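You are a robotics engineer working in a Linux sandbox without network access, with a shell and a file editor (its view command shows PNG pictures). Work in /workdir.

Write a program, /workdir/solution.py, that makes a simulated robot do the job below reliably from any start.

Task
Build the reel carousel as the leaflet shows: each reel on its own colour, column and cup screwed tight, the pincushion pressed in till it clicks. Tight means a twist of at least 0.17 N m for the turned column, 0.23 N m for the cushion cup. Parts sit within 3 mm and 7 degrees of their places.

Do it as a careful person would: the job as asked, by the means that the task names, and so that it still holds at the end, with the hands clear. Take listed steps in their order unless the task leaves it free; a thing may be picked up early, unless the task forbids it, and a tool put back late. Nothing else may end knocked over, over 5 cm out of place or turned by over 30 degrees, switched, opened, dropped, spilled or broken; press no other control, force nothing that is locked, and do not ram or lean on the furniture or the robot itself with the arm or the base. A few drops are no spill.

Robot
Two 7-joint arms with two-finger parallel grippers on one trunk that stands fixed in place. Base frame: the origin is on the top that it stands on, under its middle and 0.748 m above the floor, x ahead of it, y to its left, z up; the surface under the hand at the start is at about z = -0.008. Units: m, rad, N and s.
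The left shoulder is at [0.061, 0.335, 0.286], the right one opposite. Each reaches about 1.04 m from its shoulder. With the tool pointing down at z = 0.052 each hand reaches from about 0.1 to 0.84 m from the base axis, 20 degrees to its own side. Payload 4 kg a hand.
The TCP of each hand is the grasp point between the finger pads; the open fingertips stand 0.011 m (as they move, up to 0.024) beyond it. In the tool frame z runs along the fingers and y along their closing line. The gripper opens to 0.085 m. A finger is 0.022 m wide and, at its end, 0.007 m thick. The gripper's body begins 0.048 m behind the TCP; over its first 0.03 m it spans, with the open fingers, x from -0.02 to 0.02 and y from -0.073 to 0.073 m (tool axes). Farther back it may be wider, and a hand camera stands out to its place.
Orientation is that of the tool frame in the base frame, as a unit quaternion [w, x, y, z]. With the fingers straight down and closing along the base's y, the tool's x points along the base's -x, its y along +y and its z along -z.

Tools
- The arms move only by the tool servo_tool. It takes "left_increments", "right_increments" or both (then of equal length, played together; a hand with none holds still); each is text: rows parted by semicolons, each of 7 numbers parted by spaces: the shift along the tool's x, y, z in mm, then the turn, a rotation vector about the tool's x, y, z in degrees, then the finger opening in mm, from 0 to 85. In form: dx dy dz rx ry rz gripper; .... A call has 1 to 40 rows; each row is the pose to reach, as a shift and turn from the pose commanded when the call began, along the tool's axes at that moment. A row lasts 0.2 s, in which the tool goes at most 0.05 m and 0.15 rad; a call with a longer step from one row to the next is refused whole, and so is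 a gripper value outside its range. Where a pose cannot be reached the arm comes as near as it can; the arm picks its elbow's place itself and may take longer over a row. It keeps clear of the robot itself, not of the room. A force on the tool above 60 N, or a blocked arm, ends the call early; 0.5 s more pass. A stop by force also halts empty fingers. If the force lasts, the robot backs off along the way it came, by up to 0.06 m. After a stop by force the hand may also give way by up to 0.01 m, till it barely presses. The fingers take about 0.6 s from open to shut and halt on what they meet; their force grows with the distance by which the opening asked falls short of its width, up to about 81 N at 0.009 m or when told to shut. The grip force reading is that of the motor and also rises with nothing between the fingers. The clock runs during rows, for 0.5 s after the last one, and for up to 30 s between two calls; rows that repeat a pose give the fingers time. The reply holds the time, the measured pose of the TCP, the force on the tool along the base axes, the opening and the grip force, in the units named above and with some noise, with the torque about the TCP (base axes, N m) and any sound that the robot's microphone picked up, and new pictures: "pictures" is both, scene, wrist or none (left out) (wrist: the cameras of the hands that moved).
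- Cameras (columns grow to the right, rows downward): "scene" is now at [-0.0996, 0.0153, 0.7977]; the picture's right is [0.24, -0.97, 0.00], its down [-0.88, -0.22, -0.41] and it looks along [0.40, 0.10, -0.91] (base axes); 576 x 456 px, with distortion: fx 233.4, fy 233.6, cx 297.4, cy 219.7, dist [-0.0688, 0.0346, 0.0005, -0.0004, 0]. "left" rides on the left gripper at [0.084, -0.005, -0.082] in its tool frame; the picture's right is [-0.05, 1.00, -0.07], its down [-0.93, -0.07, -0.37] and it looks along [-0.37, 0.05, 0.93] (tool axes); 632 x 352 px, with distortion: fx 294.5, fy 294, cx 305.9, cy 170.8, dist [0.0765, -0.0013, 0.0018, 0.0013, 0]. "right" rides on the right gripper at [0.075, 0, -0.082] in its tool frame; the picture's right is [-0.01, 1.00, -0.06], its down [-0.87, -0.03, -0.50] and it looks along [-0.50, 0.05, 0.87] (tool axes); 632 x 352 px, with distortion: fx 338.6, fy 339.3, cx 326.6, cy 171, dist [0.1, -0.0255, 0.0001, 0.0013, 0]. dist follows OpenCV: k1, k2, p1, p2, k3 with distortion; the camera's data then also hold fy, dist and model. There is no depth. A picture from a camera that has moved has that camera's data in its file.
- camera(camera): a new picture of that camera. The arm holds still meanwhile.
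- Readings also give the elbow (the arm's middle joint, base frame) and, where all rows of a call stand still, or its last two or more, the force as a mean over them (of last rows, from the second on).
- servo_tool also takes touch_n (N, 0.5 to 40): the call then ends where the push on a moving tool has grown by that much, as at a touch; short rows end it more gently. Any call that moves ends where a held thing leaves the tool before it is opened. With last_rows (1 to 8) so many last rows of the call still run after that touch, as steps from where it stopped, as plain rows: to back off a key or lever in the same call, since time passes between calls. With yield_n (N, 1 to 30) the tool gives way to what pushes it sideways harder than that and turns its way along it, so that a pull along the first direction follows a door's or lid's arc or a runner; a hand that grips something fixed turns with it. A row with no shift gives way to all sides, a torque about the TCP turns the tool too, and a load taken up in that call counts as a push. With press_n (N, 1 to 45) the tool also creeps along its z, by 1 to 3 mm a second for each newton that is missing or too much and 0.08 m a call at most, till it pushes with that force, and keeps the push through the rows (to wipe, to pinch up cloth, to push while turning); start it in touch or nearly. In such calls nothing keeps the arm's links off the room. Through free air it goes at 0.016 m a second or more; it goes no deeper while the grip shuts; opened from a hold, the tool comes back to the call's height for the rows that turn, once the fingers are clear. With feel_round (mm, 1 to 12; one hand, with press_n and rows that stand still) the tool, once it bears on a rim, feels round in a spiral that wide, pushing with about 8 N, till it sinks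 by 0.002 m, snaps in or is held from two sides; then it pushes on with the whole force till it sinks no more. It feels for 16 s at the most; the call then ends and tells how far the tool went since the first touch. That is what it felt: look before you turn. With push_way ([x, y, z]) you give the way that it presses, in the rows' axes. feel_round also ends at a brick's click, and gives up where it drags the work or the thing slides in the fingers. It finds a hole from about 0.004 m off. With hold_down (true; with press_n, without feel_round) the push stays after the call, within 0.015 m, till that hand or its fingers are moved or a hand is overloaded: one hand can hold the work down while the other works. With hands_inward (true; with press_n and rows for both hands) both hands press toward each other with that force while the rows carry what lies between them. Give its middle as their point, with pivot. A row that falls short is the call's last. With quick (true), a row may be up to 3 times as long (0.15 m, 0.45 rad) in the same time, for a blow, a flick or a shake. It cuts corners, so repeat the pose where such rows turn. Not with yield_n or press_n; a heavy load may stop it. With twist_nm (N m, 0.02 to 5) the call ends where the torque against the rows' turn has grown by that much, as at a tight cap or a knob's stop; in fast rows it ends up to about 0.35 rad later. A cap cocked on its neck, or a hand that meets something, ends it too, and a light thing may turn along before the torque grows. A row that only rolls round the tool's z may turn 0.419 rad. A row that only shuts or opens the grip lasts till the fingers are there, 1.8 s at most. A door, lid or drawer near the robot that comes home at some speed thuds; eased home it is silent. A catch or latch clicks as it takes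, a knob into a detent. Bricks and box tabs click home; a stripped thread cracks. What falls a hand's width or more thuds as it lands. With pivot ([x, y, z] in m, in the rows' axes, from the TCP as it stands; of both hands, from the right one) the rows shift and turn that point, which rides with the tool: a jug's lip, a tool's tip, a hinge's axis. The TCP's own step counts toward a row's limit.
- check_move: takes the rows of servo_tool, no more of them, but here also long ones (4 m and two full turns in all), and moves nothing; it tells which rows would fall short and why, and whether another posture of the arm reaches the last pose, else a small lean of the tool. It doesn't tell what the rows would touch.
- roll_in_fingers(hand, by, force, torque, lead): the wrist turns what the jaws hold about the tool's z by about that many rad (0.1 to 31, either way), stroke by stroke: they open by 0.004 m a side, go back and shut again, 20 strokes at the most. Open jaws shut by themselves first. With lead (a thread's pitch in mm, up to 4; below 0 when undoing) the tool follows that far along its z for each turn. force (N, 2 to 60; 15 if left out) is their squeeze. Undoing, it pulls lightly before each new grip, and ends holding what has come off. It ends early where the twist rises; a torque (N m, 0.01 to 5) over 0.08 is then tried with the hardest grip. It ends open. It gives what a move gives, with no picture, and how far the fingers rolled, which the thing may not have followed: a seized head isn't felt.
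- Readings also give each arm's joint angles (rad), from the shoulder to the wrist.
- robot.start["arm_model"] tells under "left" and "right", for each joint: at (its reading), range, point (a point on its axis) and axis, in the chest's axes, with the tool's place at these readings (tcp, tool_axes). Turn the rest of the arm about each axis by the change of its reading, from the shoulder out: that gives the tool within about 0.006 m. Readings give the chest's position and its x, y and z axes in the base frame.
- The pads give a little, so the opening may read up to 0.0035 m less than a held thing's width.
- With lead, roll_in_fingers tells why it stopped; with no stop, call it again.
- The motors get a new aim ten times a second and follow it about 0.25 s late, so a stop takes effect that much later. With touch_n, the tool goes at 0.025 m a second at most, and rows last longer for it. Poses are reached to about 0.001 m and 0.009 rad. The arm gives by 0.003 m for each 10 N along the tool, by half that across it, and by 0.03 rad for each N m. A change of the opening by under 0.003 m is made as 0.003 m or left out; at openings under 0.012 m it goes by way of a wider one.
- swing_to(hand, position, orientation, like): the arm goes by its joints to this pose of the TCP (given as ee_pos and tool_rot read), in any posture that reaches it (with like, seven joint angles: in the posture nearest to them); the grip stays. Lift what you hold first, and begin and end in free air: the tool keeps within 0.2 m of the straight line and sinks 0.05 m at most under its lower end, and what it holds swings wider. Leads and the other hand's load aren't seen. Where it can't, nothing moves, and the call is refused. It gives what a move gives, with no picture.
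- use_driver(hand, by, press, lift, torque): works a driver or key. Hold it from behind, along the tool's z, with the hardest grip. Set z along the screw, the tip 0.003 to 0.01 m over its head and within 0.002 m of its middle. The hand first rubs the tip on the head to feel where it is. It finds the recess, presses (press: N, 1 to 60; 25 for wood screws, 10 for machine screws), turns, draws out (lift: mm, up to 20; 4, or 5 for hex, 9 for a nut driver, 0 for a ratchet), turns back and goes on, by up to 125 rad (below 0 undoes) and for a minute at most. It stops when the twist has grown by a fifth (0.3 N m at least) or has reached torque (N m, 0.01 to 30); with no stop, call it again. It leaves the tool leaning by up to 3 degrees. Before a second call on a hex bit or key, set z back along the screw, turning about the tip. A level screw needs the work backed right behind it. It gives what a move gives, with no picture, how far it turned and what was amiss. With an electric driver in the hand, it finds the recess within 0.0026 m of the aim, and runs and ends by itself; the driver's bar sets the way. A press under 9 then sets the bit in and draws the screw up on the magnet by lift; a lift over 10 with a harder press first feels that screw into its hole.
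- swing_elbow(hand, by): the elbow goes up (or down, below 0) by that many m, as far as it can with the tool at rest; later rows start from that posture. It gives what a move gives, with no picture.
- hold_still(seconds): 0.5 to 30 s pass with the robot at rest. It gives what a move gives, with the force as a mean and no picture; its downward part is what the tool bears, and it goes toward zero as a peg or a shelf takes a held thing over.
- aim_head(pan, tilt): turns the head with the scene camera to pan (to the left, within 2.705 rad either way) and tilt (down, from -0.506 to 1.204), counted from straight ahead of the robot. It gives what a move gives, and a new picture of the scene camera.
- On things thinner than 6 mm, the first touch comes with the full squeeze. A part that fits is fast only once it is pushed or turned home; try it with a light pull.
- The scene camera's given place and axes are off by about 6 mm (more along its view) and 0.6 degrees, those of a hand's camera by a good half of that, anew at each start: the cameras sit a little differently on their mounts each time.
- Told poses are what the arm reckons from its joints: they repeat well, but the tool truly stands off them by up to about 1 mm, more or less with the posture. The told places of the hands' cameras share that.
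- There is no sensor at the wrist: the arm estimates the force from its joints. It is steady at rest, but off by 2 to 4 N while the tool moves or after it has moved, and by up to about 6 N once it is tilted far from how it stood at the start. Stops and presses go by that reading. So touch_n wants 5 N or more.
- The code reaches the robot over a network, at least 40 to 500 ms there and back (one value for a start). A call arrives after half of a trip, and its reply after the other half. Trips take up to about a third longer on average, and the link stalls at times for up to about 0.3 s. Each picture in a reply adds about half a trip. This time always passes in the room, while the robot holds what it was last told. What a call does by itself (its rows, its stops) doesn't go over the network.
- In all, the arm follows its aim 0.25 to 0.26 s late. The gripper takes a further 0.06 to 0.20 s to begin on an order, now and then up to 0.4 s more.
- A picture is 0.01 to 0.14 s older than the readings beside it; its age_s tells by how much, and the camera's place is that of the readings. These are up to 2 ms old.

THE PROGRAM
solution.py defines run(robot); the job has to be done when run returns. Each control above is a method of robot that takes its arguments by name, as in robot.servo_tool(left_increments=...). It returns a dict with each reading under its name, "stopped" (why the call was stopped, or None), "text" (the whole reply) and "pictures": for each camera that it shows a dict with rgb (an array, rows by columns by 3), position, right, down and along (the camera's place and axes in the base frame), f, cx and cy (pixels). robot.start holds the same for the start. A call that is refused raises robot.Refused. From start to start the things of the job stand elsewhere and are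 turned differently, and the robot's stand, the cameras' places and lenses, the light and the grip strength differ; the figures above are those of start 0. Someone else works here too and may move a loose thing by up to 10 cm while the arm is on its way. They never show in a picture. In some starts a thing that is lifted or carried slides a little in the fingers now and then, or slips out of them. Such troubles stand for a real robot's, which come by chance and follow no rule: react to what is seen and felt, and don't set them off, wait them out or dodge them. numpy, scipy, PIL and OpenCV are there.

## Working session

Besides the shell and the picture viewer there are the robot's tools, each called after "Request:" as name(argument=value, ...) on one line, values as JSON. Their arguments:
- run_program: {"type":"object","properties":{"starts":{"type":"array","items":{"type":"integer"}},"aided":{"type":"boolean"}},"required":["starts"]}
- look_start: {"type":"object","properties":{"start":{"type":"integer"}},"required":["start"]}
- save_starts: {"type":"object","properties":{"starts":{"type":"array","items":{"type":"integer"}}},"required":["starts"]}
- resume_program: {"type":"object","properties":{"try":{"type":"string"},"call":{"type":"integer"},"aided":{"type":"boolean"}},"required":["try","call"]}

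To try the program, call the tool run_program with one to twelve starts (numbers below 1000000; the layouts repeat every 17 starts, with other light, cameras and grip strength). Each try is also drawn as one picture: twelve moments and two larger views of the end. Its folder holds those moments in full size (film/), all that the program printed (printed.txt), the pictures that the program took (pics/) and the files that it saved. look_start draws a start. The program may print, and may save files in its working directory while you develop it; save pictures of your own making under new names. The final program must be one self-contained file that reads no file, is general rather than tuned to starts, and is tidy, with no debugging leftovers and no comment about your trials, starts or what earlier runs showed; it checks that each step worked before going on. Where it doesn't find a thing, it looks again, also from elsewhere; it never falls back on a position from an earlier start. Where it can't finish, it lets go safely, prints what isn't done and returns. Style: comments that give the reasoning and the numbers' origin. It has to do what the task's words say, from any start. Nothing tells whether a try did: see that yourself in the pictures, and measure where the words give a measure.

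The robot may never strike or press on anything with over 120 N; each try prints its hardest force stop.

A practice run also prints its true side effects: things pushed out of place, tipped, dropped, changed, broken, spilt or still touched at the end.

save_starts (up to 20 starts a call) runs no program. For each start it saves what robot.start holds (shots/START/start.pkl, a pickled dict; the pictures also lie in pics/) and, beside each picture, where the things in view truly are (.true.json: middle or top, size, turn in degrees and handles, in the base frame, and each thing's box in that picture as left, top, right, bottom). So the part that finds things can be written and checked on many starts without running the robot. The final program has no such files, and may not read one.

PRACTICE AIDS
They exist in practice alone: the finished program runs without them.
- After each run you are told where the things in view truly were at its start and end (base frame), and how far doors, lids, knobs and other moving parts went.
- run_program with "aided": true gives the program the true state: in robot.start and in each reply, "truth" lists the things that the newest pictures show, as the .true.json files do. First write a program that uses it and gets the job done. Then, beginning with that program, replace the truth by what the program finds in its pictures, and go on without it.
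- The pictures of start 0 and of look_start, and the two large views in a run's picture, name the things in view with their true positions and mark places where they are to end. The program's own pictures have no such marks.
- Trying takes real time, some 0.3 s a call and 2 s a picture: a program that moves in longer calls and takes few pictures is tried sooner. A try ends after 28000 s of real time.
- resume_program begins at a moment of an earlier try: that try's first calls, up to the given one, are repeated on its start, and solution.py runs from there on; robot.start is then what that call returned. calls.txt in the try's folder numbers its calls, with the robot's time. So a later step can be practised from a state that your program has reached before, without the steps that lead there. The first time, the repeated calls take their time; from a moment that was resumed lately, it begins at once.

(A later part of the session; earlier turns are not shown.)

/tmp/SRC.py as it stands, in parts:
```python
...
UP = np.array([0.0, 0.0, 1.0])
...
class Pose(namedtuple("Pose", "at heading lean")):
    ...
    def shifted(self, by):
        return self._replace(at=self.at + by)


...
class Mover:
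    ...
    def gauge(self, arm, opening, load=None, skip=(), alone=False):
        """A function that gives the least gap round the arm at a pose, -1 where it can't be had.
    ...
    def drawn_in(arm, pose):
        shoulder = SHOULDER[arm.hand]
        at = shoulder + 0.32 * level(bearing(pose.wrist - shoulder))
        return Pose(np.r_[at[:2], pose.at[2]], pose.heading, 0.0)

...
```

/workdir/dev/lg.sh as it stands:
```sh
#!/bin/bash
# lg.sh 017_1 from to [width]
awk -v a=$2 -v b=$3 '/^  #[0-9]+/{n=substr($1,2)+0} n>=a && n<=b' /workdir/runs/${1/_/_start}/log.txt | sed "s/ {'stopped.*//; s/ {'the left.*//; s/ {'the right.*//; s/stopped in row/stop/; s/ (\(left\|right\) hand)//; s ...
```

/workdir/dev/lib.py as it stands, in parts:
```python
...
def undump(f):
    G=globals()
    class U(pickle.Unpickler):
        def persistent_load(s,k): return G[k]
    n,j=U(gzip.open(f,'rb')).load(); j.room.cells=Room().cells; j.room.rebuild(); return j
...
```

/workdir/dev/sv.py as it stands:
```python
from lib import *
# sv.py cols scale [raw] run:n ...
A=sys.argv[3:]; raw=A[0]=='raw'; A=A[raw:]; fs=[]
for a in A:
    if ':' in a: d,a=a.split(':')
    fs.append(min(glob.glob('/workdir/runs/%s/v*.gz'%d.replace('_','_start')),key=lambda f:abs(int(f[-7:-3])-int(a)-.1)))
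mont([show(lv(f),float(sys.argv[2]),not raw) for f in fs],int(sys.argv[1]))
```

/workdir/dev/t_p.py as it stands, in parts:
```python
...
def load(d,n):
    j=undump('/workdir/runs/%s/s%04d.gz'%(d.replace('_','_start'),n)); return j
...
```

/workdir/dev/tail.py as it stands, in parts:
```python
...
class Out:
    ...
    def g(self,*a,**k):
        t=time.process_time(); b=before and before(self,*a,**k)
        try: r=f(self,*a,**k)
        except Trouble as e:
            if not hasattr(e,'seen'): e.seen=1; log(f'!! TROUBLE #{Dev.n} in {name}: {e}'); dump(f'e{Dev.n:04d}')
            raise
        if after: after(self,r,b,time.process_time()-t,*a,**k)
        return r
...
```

```bash
cd /workdir/dev && ./lg.sh 018_13 76 86 150; ./lg.sh 018_8 119 123 150;  ./lg.sh 018_16 320 343 130 | grep -v "base\|load\|picture"; python3 sv.py 2 1.2 018_14:4 018_10:122 018_11:0 018_13:85
```

```text
  #76 t156 l n5  [360.1 455.7  57. ] h0.52 l0.30 F [0.5, -0.6, 1.0] w24.8/0 g44 e0.03 
  #77 picture left
  load d [ 0.  0. -0.] foot [47.9  0.  -1.2] tilt0.000 share0.65 m0.61 m0 0.61  err[-0.2  0.7  1.1] tilt91 turned cpu0.0
  base [0. 0. 0.] dyaw0.000 yaw15.6 share0.00 m0.00  err[ 1.   0.4 -0.2] tilt0 carousel
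  #78 t158 l n3  [360.1 456.3  36.8] h0.53 l0.30 F [1.1, -1.2, 0.9] w24.8/0 g44 e0.03 
  #79 t160 l n11 {'touch_n': 5} [360.2 456.5  28. ] h0.53 l0.30 F [1.0, -3.3, 0.3] w24.8/0 g44 e0.02 stop 10: TOUCH
  #80 t161 l n1  [360.2 456.5  28. ] h0.53 l0.30 F [1.0, -3.3, 0.4] w42.5/42 g0 e0.02 
  #81 t163 l n5  [359.9 456.5  85.3] h0.53 l0.30 F [0.2, -0.8, -0.9] w42.5/42 g0 e0.02 
== pick #81 t163 column
  #82 t165 l n8  [325.  417.1 191. ] h0.40 l-0.36 F [0.9, -1.5, 0.4] w85.0/85 g0 e0.01 
  #83 t166 l n1  [325.  417.7 189.7] h0.39 l-0.35 F [1.1, -1.9, 1.5] w85.0/85 g0 e0.01 
  #84 picture left
  base [0. 0. 0.] dyaw0.000 yaw15.6 share0.00 m0.00  err[ 1.   0.4 -0.2] tilt0 carousel
  notice + ['column[351. 452.  15.]axis[-0.9 -0.5  0. ] err[1.5 0.5 0.8] tilt91 turned'] - [] cpu0.8
  rummage column [350. 450.  15.] ['column[351. 452.  15.]axis[-0.9 -0.5  0. ] err[1.5 0.5 0.8] tilt91 turned'] cpu0.9
  grasp column[351. 452.  15.]axis[-0.9 -0.5  0. ] right h-2.61 l0.60 cpu0.9
  #85 t170 l n7  [331.7 457.1 360.4] h0.44 l-0.00 F [-0.5, -2.4, -1.3] w85.0/85 g0 e0.01 
!! TROUBLE #85 in pick: the right hand finds no free way
  #86 t171 r n1  [ 136.3 -618.5  358.7] h-1.31 l-0.00 F [-0.7, -0.6, 0.7] w85.3/85 g0 e0.03 
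Trying again: the right hand finds no free way.
== pick #86 t171 column
  grasp column[351. 452.  15.]axis[-0.9 -0.5  0. ] right h0.53 l-0.60 cpu0.8
!! TROUBLE #86 in pick: the right hand finds no free way
  #119 picture left
  base [-0.2 -0.1  0. ] dyaw-0.000 yaw54.7 share0.87 m0.96  err[0.1 0.6 0.1] tilt0 carousel
  seated column felt [0. 0. 0.] ('seen', [0.1, -0.7, -0.8], 'yaw-0.002', 'share0.90 m0.63')  
== pick #119 t274 dowel
  grasp dowel[203. 375.  27.] right h4.97 l0.20 cpu0.1
  #120 t281 l n17  [136.2 617.9 361.2] h1.31 l-0.00 F [-1.0, -0.4, 0.1] w85.1/85 g0 e0.32 
  #121 swing_elbow {'hand': 'left', 'by': 0.11760796735103107}
!! TROUBLE #121 in pick: the right hand finds no free way
  #122 t285 r n1  [ 139.5 -620.3  362. ] h-1.31 l-0.00 F [0.4, -0.3, 0.6] w85.1/85 g0 e0.01 
Trying again: the right hand finds no free way.
== pick #122 t285 dowel
  grasp dowel[203. 375.  27.] right h2.36 l-0.20 cpu0.1
!! TROUBLE #122 in pick: the right hand finds no free way
  #123 t286 r n1  [ 139.5 -620.3  362.1] h-1.31 l-0.00 F [0.5, -0.2, 0.7] w85.1/85 g0 e0.01 
Trying again: the right hand finds no free way.
== pick #123 t286 dowel
  grasp dowel[203. 375.  27.] left h0.79 l0.60 cpu0.1
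  #320 t723 r n6 {'press_n': 6} [362.2 220.3  54.4] h1.58 l0.00 F [0.7, -1.9, 5.8] w34.4/0 g44 e0.05 
  #321 t724 r n1  [361.7 220.1  55. ] h1.58 l0.00 F [0.4, 0.3, -1.6] w46.8/47 g0 e0.05 
  #322 t726 r n5  [361.9 220.2 110.6] h1.58 l0.00 F [-1.7, -1.0, -2.1] w46.8/47 g0 e0.05 
== finish #322 t726 reel[362. 219.  37.]
  seated reel felt [ 0.7  0.8 -2.2] ('seen', [0.8, 0.8, 0.7], 'yaw0.002', 'share0.96 m0.71')  err[-0.5 -0.7  1.1] tilt0 blue (arra
== pick #323 t726 shelf
  grasp shelf[ 51. 489.   4.] left h1.57 l0.50 cpu0.1
  #324 t735 r n34  [ 135.3 -618.6  362.7] h-1.31 l-0.01 F [1.9, -0.5, -0.2] w46.8/47 g0 e0.03 
  #325 t738 l n13  [ 50.7 495.9  83.2] h1.57 l0.50 F [1.7, 0.4, 0.8] w42.0/42 g0 e0.18 
  #326 swing_elbow {'hand': 'left', 'by': 0.0507495590000705}
  confirm [0.8 0.7 0. ] m0.86  err[-0.3  0.1  0.4] tilt0 thimble
  #328 t742 l n1  [ 51.7 496.3  67.3] h1.57 l0.50 F [2.3, 1.2, -0.4] w42.0/42 g0 e0.06 
  #329 t745 l n8 {'touch_n': 8} [ 51.2 496.5  29.2] h1.57 l0.50 F [1.3, 1.4, -0.8] w42.0/42 g0 e0.09 
  #330 t747 l n1  [ 51.2 496.5  29.3] h1.57 l0.50 F [1.3, 1.4, -0.8] w30.0/0 g44 e0.09 
  #331 t748 l n5  [ 52.2 497.   83.4] h1.57 l0.50 F [2.3, 0.4, -1.8] w30.0/0 g44 e0.09 
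== deliver #331 t748
  #332 t754 l n22  [313.6 263.8 205.4] h-0.57 l0.49 F [0.7, 1.5, -0.9] w30.0/0 g44 e0.18 
  #333 swing_elbow {'hand': 'left', 'by': 0.05300515740110534}
  #335 t758 l n2  [313.5 263.9 197.6] h-0.58 l0.50 F [1.7, 0.5, 1.9] w30.0/0 g44 e0.10 
  #336 t759 l n1  [314.1 264.4 192.1] h-0.58 l0.50 F [2.0, 0.4, -0.1] w30.0/0 g44 e0.11 
  #337 t764 l n20 {'touch_n': 5} [313.6 263.8 156. ] h-0.58 l0.49 F [2.4, 1.1, 1.0] w30.0/0 g44 e0.14 stop 20: TOUCH
  #338 t766 l n6 {'press_n': 6} [313.7 263.8 155.9] h-0.58 l0.50 F [2.0, 1.5, 6.8] w30.0/0 g44 e0.14 
  #339 t768 l n1  [313.8 263.8 155.9] h-0.58 l0.50 F [2.5, 1.1, 0.6] w42.0/42 g0 e0.14 
  #340 t770 l n5  [313.3 263.9 210.1] h-0.58 l0.49 F [2.2, 2.1, 0.2] w42.0/42 g0 e0.12 
== finish #340 t770 shelf[308. 267. 131.]
  seated shelf felt [-0.2 -0.5 -0.1] ('seen', [0.1, -0.4, 0.3], 'yaw-0.002', 'share0.93 m0.79')  err[0.6 0.4 1.1] tilt0 thimble 
== pick #341 t770 cup
  grasp cup[495.   0.   7.] left h5.76 l-0.00 cpu0.4
  #342 t774 l n13  [465.7  54.  210.2] h-0.53 l0.09 F [0.7, 2.4, 0.8] w58.0/57 g0 e0.26 left hand out of reach, approached as far 
!! TROUBLE #342 in pick: left hand out of reach, approached as far as the arm can: row 7 (row 7: joint 1 at its end (1 is at the s
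Trying again: left hand out of reach, approached as far as the arm can: row 7 (row 7: joint 1 at its end (1 is at the shoulder); s
== pick #342 t774 cup
  grasp cup[495.   0.   7.] left h3.67 l-0.00 cpu0.4
  #343 t775 l n21  [468.8  55.9 210.6] h-0.61 l0.08 F [0.4, -0.3, 1.6] w58.0/57 g0 e0.25 left hand out of reach, approached as far
!! TROUBLE #343 in pick: left hand out of reach, approached as far as the arm can: row 1 (row 1: joint 1 at its end (1 is at the s
Trying again: left hand out of reach, approached as far as the arm can: row 1 (row 1: joint 1 at its end (1 is at the shoulder); s
== pick #343 t775 cup
  grasp cup[495.   0.   7.] left h1.31 l-0.00 cpu0.4
```

View /workdir/dev/a.png

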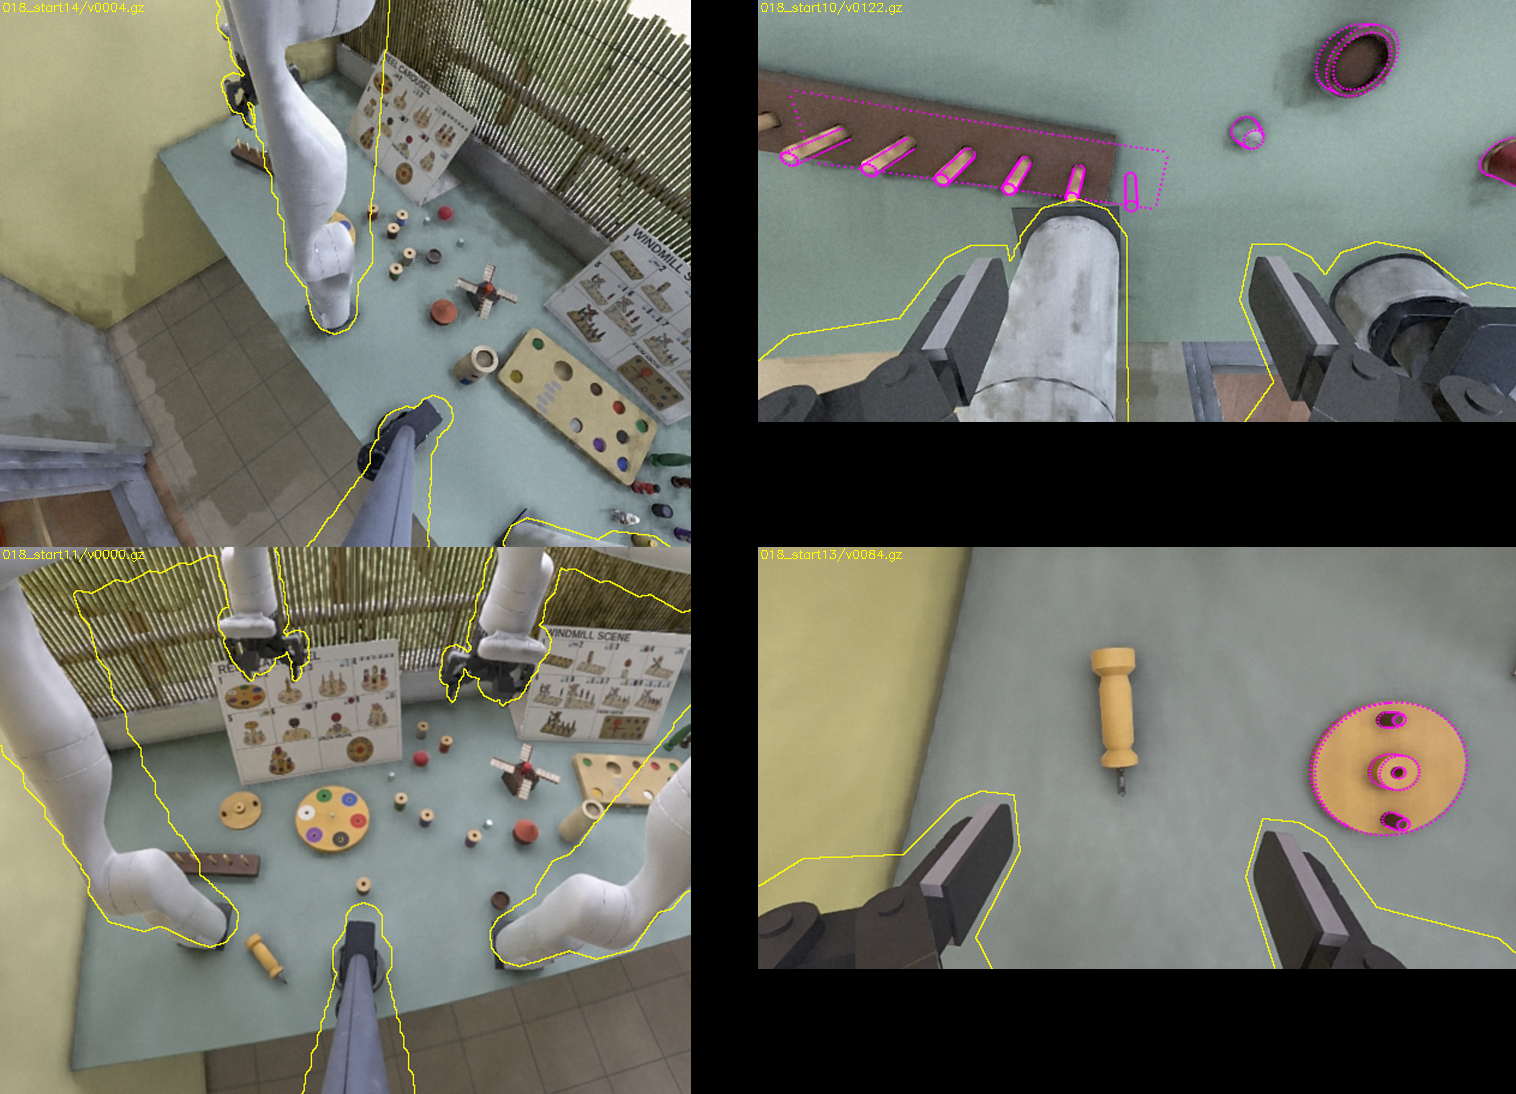

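```bash
cd /workdir/dev && cat > t_j.py <<'EOF'
from lib import *
for d in sorted(glob.glob('/workdir/runs/01[78]_start*')):
    out=[]; mx=0
    for f in sorted(glob.glob(d+'/v*.gz')):
        p=pickle.load(gzip.open(f)); c=p['cam']
        if c=='scene': continue
        q=np.array(p['state'][c+'_joint angles']); mx=max(mx,abs(q[2]))
        if abs(q[2])>1.5 or d.endswith('18_start16') and int(f[-7:-3])>322: out.append(f[-6:-3]+c[0]+str(q.round(1)))
    print(d[-11:],mx,len(out),*out[-5:])
EOF
python3 t_j.py; python3 - <<'EOF'
import pickle,glob
s=pickle.load(open(glob.glob('/workdir/shots/*/start.pkl')[0],'rb'))
for h in('left','right'):
    m=s['arm_model'][h]; print(h,[(j['at'],j['range'],[round(a,1) for a in j['axis']]) for j in (m['joints'] if 'joints' in m else [])] or m)
EOF
cat > t_r.py <<'EOF'
from lib import *
for f in('018_start8/e0121','018_start8/e0122','018_start8/e0140','018_start13/e0085','018_start13/e0086'):
    j=undump('/workdir/runs/%s.gz'%f); arm=j.arm; g=j.mover.gauge(arm,arm.opening); goal=j.aim.shifted(0.05*UP)
    print(f,goal.at,'h%.2f l%.2f'%goal[1:],'w',arm.width,[round(g(goal.shifted(h*UP))*1000) for h in np.arange(0,0.3,0.04)],[round(j.mover.gauge(arm,arm.width)(goal.shifted(h*UP))*1000) for h in np.arange(0,0.3,0.04)],round(g(j.mover.drawn_in(arm,goal.shifted(0.25*UP)))*1000))
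EOF
python3 t_r.py
```

```text
/017_start0 1.587 1 163l[ 1.5  0.9  1.6  1.8 -0.9  1.5 -0.5]
/017_start1 1.033 0
/017_start2 1.833 2 013l[ 2.6  0.4  1.8  2.4 -0.4  0.9 -1.4] 017l[ 2.9  0.3  1.7  2.2  0.1  0.9 -1.2]
/017_start3 1.616 1 369r[ 0.  -0.2  1.6  1.9  0.1  1.6 -0.2]
/017_start4 1.703 1 137l[ 1.3  0.8  1.7  2.1 -0.8  1.3 -0.4]
/017_start5 0.888 0
/017_start6 1.424 0
/017_start7 2.293 3 043l[-3.1  1.1 -2.3  2.3  0.9  1.4 -0.7] 142l[ 0.8  0.7  1.7  2.1 -0.7  1.2 -0.5] 500l[ 0.9  0.4  1.6  2.1 -0.4  1.1 -1.5]
018_start10 1.613 1 067l[-0.2  0.9 -1.6  1.8  0.9  1.5  0.9]
018_start11 0.96 0
018_start12 1.768 1 118l[ 0.   1.1 -1.8  1.9  1.1  1.6  0.7]
018_start13 0.763 0
018_start14 0 0
018_start15 1.431 0
018_start16 2.817 7 083l[-0.9  0.7 -1.8  2.2  0.7  1.2  0.8] 323r[ 0.9  1.  -0.3  1.   0.3  1.2  0.4] 327l[ 1.2 -0.5  2.8  2.3  0.2  0.9 -0.2] 334l[ 2.9 -0.5  2.4  1.9  0.3  1.4 -0.1] 341l[ 2.8 -0.5  2.2  1.9  0.4  1.5 -0.2]
/018_start8 2.606 9 015l[-1.8 -0.1 -2.5  2.3 -0.   0.8  2. ] 037l[-2.4  0.2 -2.4  2.   0.   1.6 -0.3] 039l[-2.4 -0.  -2.   2.1 -0.1  0.7  0.2] 078l[-0.3  0.7 -1.8  2.3  0.8  1.2  0.8] 363l[-0.4  0.7 -1.8  2.2  0.7  1.2  0.9]
left {'at': [0.80355, 0.64944, 0.00681, 0.80442, -0.00506, 1.68913, 2.34118], 'range': [[-3.05433, 3.05433], [-2.19911, 2.19911], [-3.05433, 3.05433], [0.03491, 2.53073], [-3.05433, 3.05433], [-2.04204, 2.04204], [-3.05433, 3.05433]], 'point': [[0.06, 0.33, -0.1283], [0.0639, 0.3337, 0.0], [0.1568, 0.2466, 0.1676], [0.2405, 0.1506, 0.3351], [0.3804, -0.0022, 0.3594], [0.4537, -0.0777, 0.3717], [0.4533, -0.0777, 0.2043]], 'axis': [[0.0, 0.0, -1.0], [0.7198, 0.6942, 0.0], [0.4198, -0.4353, 0.7964], [0.716, 0.6981, 0.0041], [0.693, -0.7115, 0.1166], [0.7164, 0.6976, -0.001], [-0.0017, 0.0003, -1.0]], 'slides': [False, False, False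, False, False, False, False], 'tcp': [0.453, -0.0777, 0.0622], 'tool_axes': [[-1.0, -0.0018, 0.0017], [-0.0018, 1.0, 0.0003], [-0.0017, 0.0003, -1.0]]}
right {'at': [0.32934, 0.22951, 0.90321, 1.68354, -0.18553, 1.31755, -2.53282], 'range': [[-3.05433, 3.05433], [-2.19911, 2.19911], [-3.05433, 3.05433], [0.03491, 2.53073], [-3.05433, 3.05433], [-2.04204, 2.04204], [-3.05433, 3.05433]], 'point': [[0.06, -0.33, -0.1283], [0.0617, -0.3351, 0.0], [0.1091, -0.3256, 0.2049], [0.1577, -0.3048, 0.4086], [0.3268, -0.4148, 0.3555], [0.4111, -0.4732, 0.329], [0.4113, -0.4731, 0.1616]], 'axis': [[0.0, 0.0, 1.0], [-0.3235, 0.9462, 0.0], [-0.2153, -0.0736, -0.9738], [0.5233, 0.8332, -0.1787], [-0.795, 0.5528, 0.2496], [0.5709, 0.821, 0.0], [-0.0008, 0.0005, 1.0]], 'slides': [False, False, False, False, False, False, False], 'tcp': [0.4114, -0.4732, 0.0195], 'tool_axes': [[-1.0, -0.0011, -0.0008], [-0.0011, 1.0, -0.0005], [0.0008, -0.0005, -1.0]]}
018_start8/e0121 [0.2  0.37 0.11] h4.97 l0.20 w 0.0851 [30, 30, 14, 12, 22, -1000, -1000, -1000] [24, 23, 6, 4, 8, -1000, -1000, -1000] 135
018_start8/e0122 [0.2  0.37 0.11] h2.36 l-0.20 w 0.0851 [24, 25, 33, -1000, -1000, -1000, -1000, -1000] [24, 25, 28, -1000, -1000, -1000, -1000, -1000] 137
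018_start8/e0140 [0.23 0.4  0.11] h4.97 l0.20 w 0.0851 [30, 53, -1000, -1000, -1000, -1000, -1000, -1000] [48, 49, -1000, -1000, -1000, -1000, -1000, -1000] 141
018_start13/e0085 [0.35 0.45 0.08] h-2.61 l0.60 w 0.0853 [12, 5, -18, -42, -1000, -1000, -1000, -1000] [12, 5, -18, -42, -1000, -1000, -1000, -1000] 99
018_start13/e0086 [0.35 0.45 0.08] h0.53 l-0.60 w 0.0853 [12, -14, -51, -76, -1000, -1000, -1000, -1000] [12, -14, -51, -76, -1000, -1000, -1000, -1000] 124
```

```bash
cd /workdir && wc -l dev/src/*.py && cat dev/src/a_head.py dev/src/b_robot.py dev/src/c_parts.py
```

```text
   71 dev/src/a_head.py
   89 dev/src/b_robot.py
  166 dev/src/c_parts.py
  110 dev/src/d_view.py
  184 dev/src/e_fit.py
  242 dev/src/f_find.py
   86 dev/src/g_room.py
  254 dev/src/h_arm.py
  315 dev/src/i_eyes.py
  188 dev/src/j_plan.py
  360 dev/src/k_job.py
 2065 total
"""Builds the reel carousel in the leaflet's order.

Column, six dowels, six reels, thimble shelf, cushion cup, pincushion, two thimbles.

Every part is a solid of revolution, so one outline model serves to find it, to measure
it and to keep the hand clear of it. The hand cameras are calibrated on the carousel's
base, which also gives the table's height and the kit's size. Each part is looked at just
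before it is gripped, looked at in the fingers, set in by feel and looked at in its place.
Lengths are in m, angles in rad and forces in N, unless a comment says mm.
"""
from collections import namedtuple
from copy import copy
from itertools import permutations, product

import cv2
import numpy as np
from scipy import ndimage
from scipy.optimize import least_squares, linear_sum_assignment
from scipy.spatial.transform import Rotation

MM = 0.001
UP = np.array([0.0, 0.0, 1.0])


class Trouble(Exception):
    """A step did not work; it may be tried again after a new look."""


class NoWay(Trouble):
    """No free route leads to a pose; nothing has moved."""


def wrap(angle):
    return (angle + np.pi) % (2 * np.pi) - np.pi


def norm(v):
    return np.sqrt((v * v).sum(-1))


def unit(v):
    return v / np.maximum(norm(v), 1e-12)[..., None]


def level(angle):
    """The level unit vector(s) at this bearing."""
    return np.stack([np.cos(angle), np.sin(angle), np.zeros_like(angle)], -1)


def bearing(v):
    return float(np.arctan2(v[1], v[0]))


def turn_y(angle):
    c, s = np.cos(angle), np.sin(angle)
    return np.array([[c, 0, s], [0, 1, 0], [-s, 0, c]])


def turn_z(angle):
    c, s = np.cos(angle), np.sin(angle)
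    return np.array([[c, -s, 0], [s, c, 0], [0, 0, 1]])


def turn_by(vector):
    return cv2.Rodrigues(np.asarray(vector, float))[0]


def around(count):
    return np.arange(count) * (2 * np.pi / count)


# ---------------------------------------------------------------- the robot's build

SIDE = {"left": 1, "right": -1}
# From robot.start["arm_model"]: shoulder, elbow and wrist are as good as points, and the
# right arm mirrors the left one.
SHOULDER = {hand: np.array([0.06, 0.33 * side, 0.286]) for hand, side in SIDE.items()}
UPPER_ARM, FOREARM, WRIST_TO_TCP = 0.4208, 0.3144, 0.3095
WIDE_OPEN = 85 * MM


class Pose(namedtuple("Pose", "at heading lean")):
    """A tool pose whose jaws close along a level line.

    heading is the bearing of the camera's side of the hand; lean tips the wrist that way.
    """

    @property
    def axes(self):
        return turn_z(self.heading) @ turn_y(self.lean) * [1, -1, -1]

    @property
    def wrist(self):
        return self.at - WRIST_TO_TCP * self.axes[:, 2]

    def shifted(self, by):
        return self._replace(at=self.at + by)


def posture(hand, pose):
    """The elbow of the elbow-up posture, and how far (rad) the joints stay from trouble."""
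    reach = pose.wrist - SHOULDER[hand]
    span = np.clip(norm(reach), 0.12, UPPER_ARM + FOREARM - 1e-4)
    bend = np.arccos((span**2 - UPPER_ARM**2 - FOREARM**2) / (2 * UPPER_ARM * FOREARM))
    pitch = np.arctan2(norm(reach[:2]), reach[2]) - np.arcsin(FOREARM * np.sin(bend) / span)
    plane = turn_z(bearing(reach))
    elbow = SHOULDER[hand] + UPPER_ARM * plane @ turn_y(pitch)[:, 2]
    rest = (plane @ turn_y(pitch + bend)).T @ pose.axes
    twist, nod = np.arctan2(rest[1, 2], rest[0, 2]), np.arccos(np.clip(rest[2, 2], -1, 1))
    roll = np.arctan2(-rest[2, 1], rest[2, 0])
    # The joints end at 2.53 (elbow), 2.04 (nod) and 3.05 (roll). A straight elbow or wrist
    # is singular, and a forearm twisted past 2.2 is about to flip the wrist over. Inward,
    # the arm may swing no farther than to the mast.
    return elbow, min(2 * (2.53 - bend), bend - 0.2, 2.04 - nod, nod - 0.1,
                      3.05 - abs(roll), 2.2 - abs(twist), 1.75 + SIDE[hand] * bearing(reach))


def fingertip(opening):
    """How far the tips stand beyond the TCP: they swing on 57 mm links, from 11 to 24 mm."""
    return np.sqrt(0.057**2 - (opening / 2 - 0.006) ** 2) - 0.0328


def hand_balls(opening):
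    """The hand as balls (x, y, z, radius) in the tool frame, from side views of it, in mm."""
    half, tip, part = opening / 2 / MM, fingertip(opening) / MM, opening / WIDE_OPEN
    side = [(x, half + 3.5, tip - 4, 4) for x in (-8, 0, 8)]
    side += [(x, half + 7, tip - up, 6.5) for x in (-5, 5) for up in (12, 23, 34)]
    side += [(0, half + 8 + 10 * part, tip - 48, 13), (0, 36 + 22 * part, -48, 17),
             (0, 48 + 10 * part, -72, 19), (0, 18, -70, 22),
             (78, 8, -101, 24), (58, 25, -152, 24)]
    middle = [(-43, 0, -101, 21)] + [(0, 0, -back, 43) for back in (128, 170, 215, 260)]
    return np.vstack([side, np.multiply(side, [1, -1, 1, 1]), middle]) * MM


def rod(start, end, radius, count):
    return np.c_[np.linspace(start, end, count), np.full(count, radius)]


def placed(balls, at, axes):
    return np.c_[at + balls[:, :3] @ axes.T, balls[:, 3]]


def gap(balls, others):
    """The least distance between two sets of balls."""
    apart = norm(balls[:, None, :3] - others[None, :, :3])
    return (apart - balls[:, None, 3] - others[None, :, 3]).min()


def stand_balls(hand):
    top = SHOULDER[hand]
    return np.vstack([rod(top * [1, 1, 0], top, 0.049, 14), np.r_[top, 0.07]])


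# The camera mast as the hand cameras show it: pedestal, foot plate and backward leaning pole.
MAST = np.vstack([rod([0, 0, 0], [0, 0, 0.06], 0.05, 4),
                  rod([-0.06, 0, 0.1], [0.06, 0, 0.1], 0.03, 7),
                  rod([0, 0, 0.12], [-0.2, 0, 0.75], 0.028, 24),
                  [-0.13, 0, 0.8, 0.08]])


# ---------------------------------------------------------------- the kit

class Kind:
    """A part's shape in mm, at the kit's nominal size; z runs up from the middle of its foot.

    profile: (radius, z) corners of the turned body. pegs: (x, profile) of further bodies.
    marks: (x, y, radius, z) of holes and painted discs. frame: corners of a flat top.
    bulk: (x, radius, z, z) cylinders that enclose it. blobs: (x, z, radius) of patches that
    show its material from above. grip: its width between the pads, the z of the pads' ends
    when it stands, and the z of their middle when it lies. tilts: the degrees from upright at
    which it rests on the table, the usual way first.
    """

    def __init__(self, name, material, profile, blobs, grip=None, marks=(), pegs=(), frame=(),
                 bulk=None, tilts=(0,)):
        self.name, self.material, self.grip, self.marks = name, material, grip, marks
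        self.tilts = np.radians(tilts)
        self.blobs, self.frame = np.array(blobs, float), np.array(frame, float)
        self.bulk = np.array(bulk or [(0, max(profile)[0], 0, profile[-1][1])], float)
        self.radius, self.height = self.bulk[:, [1, 3]].max(0)
        self.solids, core = [], []
        for x, body in [(0, profile), *pegs] if profile else pegs:
            corners = np.array([(0, body[0][1]), *body, (0, body[-1][1])], float)
            self.solids.append((x, corners, unit(np.diff(corners, axis=0)[:, ::-1] * [1, -1])))
            for low, high in zip(corners[1:-2], corners[2:-1]):
                cuts = np.linspace(low, high, int(abs(high[0] - low[0]) / 2) + 2)
                core += [(x, 0, (a[1] + b[1]) / 2, *UP, min(a[0], b[0]) - 0.2, (b[1] - a[1]) / 2 - 0.1)
                         for a, b in zip(cuts, cuts[1:])]
        # Cylinders just inside the surface: they tell what the part hides of itself.
        self.core = np.reshape(core, (-1, 8))


# The shapes are measured on close pictures. The whole kit is larger or smaller by one
# factor, which the calibration finds.
HOLES = 66 * level(around(6))
SLOTS = 40 * (np.arange(6) - 2.5)
PEGS = (42, -42)
BASE = Kind("base", "wood", [(89, 0), (91.9, 3.5), (91.9, 20), (90.1, 22)], [(0, 22, 92)],
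            pegs=[(0, [(3.7, 22), (3, 34)])], marks=[(x, y, 20.85, 22) for x, y, _ in HOLES],
            bulk=[(0, 92, 0, 22), (0, 4, 22, 34)])
HOLDER = Kind("dowel holder", "brown", [], [(x, 24, 25) for x in SLOTS],
              frame=[(125, 25, 24), (-125, 25, 24), (-125, -25, 24), (125, -25, 24)],
              pegs=[(x, [(4, 24), (4, 70)]) for x in SLOTS], bulk=[(x, 30, 0, 24) for x in SLOTS])
COLUMN = Kind("column", "wood", [(18, 0), (18, 14), (11.7, 22), (13.5, 31), (13.5, 74), (11, 83),
                                 (16, 89), (16, 94.7)], [(0, z, 14) for z in range(10, 91, 20)],
              grip=(32, 76, 54), pegs=[(0, [(3.6, 94.7), (3.4, 123.7)])], marks=[(0, 0, 4.5, 0)],
              bulk=[(0, 18, 0, 18), (0, 16, 0, 95), (0, 3.5, 0, 124)], tilts=(90, 0))
DOWEL = Kind("dowel", "wood", [(4, 0.4), (3.9, 63.6)], [(0, z, 4) for z in range(4, 61, 14)],
             grip=(8, 40, 48), tilts=(90, 0))
REEL = Kind("reel", "wood", [(15.8, 0.6), (15.8, 2), (15.2, 3.5), (15.2, 39), (16, 40.5), (16, 42)],
            [(0, 42, 16)], grip=(32, 16, 24), marks=[(0, 0, 4.9, 0), (0, 0, 4.9, 42)], tilts=(0, 90))
SHELF = Kind("shelf", "wood", [(55.5, 0), (55.5, 7.5)], [(0, 8, 56)], grip=(28, 10, 0),
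             pegs=[(0, [(13.8, 8), (13.8, 20)])] + [(x, [(6.2, 8), (6, 18), (4.2, 22)]) for x in PEGS],
             marks=[(0, 0, 4.4, 20), (0, 0, 4.4, 0)],
             bulk=[(0, 56, 0, 8), (0, 14, 0, 20)] + [(x, 6.5, 0, 22) for x in PEGS])
CUP = Kind("cup", "brown", [(14, 0), (14, 6), (20.3, 11), (20.7, 26.2)], [(0, 20, 21)], grip=(42, 7, 19),
           marks=[(0, 0, 16.6, 26.2), (0, 0, 4, 0)], bulk=[(0, 14, 0, 11), (0, 20.7, 11, 26.2)],
           tilts=(0, 60, 90, 180))
CUSHION = Kind("pincushion", "red", [(16.5, 0), (16.5, 8), (22.2, 12), (23.4, 19), (22.3, 26),
                                     (19.2, 31), (10, 34.5), (1, 35.4)], [(0, 20, 23.4)], grip=(47, 12, 21),
               bulk=[(0, 16.5, 0, 32), (0, 23.4, 13, 26), (0, 8, 0, 35.4)], tilts=(0, 65, 105, 145, 180))
THIMBLE = Kind("thimble", "steel", [(10, 0), (8.4, 18), (7, 24)], [(0, 23, 7)], grip=(18.5, 3, 12),
               tilts=(0, 95, 180))


class Part:
    """A thing of the kit: the middle of its foot, its axes (z up its length) and m per mm."""

    def __init__(self, kind, foot, axes, size):
        self.kind, self.foot, self.axes, self.size = kind, foot, axes, size
        # doubtful: its tilt, or its place in the fingers, is too unsure to aim it at a seat.
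        self.seated = self.checked = self.doubtful = False
        self.thread = []

    @property
    def axis(self):
        return self.axes[:, 2]

    @property
    def yaw(self):
        return bearing(self.axes[:, 0])

    @property
    def upright(self):
        return self.axis[2] > 0.7

    @property
    def plumb(self):
        return abs(self.axis[2]) > 0.99

    @property
    def tilt(self):
        return np.arccos(np.clip(self.axis[2], -1, 1))

    @property
    def middle(self):
        return self.point(0, 0, self.kind.height / 2)

    @property
    def bottom(self):
        rows = self.cylinders()
        return (rows[:, 2] - rows[:, 6] * norm(rows[:, 3:5]) - rows[:, 7] * abs(rows[:, 5])).min()

    def point(self, x, y, z):
        return self.foot + self.axes @ [x, y, z] * self.size

    def world(self, points):
        return self.foot + points @ self.axes.T * self.size

    def local(self, points):
        return (points - self.foot) @ self.axes / self.size

    def become(self, other):
        self.foot, self.axes = other.foot, other.axes

    def moved(self, shift, turn=np.eye(3)):
        """A copy, turned about its middle and shifted."""
        return self.carried(self.middle + shift - turn @ self.middle, turn)

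    def turned(self, angle):
        return self.moved(np.zeros(3), turn_z(angle))

    def carried(self, at, axes):
        """A copy in the base frame of a part that is given in this tool frame."""
        twin = copy(self)
        twin.foot, twin.axes = at + axes @ self.foot, axes @ self.axes
        return twin

    def held(self, at, axes):
        """A copy in this tool frame."""
        return self.carried(-axes.T @ at, axes.T)

    def cylinders(self):
        """Rows of middle, axis, radius and half height."""
        x, radius, low, high = self.kind.bulk.T
        middles = self.world(np.c_[x, 0 * x, (low + high) / 2])
        return np.c_[middles, np.tile(self.axis, (len(x), 1)), radius * self.size,
                     (high - low) / 2 * self.size]

    def balls(self):
        """Small balls round the rims of its cylinders."""
        rims = [radius * level(around(6 + int(radius / 4))) + [x, 0, z]
                for x, radius, low, high in self.kind.bulk for z in (low, (low + high) / 2, high)]
        points = self.world(np.vstack(rims))
        return np.c_[points, np.full(len(points), MM)]


def resting(kind, size, tilt, yaw=0.0):
    """A part that rests on the level of the origin, with its middle over it."""
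    part = Part(kind, np.zeros(3), turn_z(yaw) @ turn_y(tilt), size)
    return part.moved(-part.middle * [1, 1, 0] - part.bottom * UP)


def cylinders_of(parts):
    return np.vstack([np.zeros((0, 8))] + [part.cylinders() for part in parts])


def cylinder_gap(balls, cylinders):
    offset = balls[:, None, :3] - cylinders[:, :3]
    along = (offset * cylinders[:, 3:6]).sum(-1)
    out = np.sqrt(np.maximum((offset**2).sum(-1) - along**2, 0)) - cylinders[:, 6]
    past = np.abs(along) - cylinders[:, 7]
    apart = np.hypot(np.maximum(out, 0), np.maximum(past, 0)) + np.minimum(np.maximum(out, past), 0)
    return (apart - balls[:, 3:]).min(initial=1.0)
```

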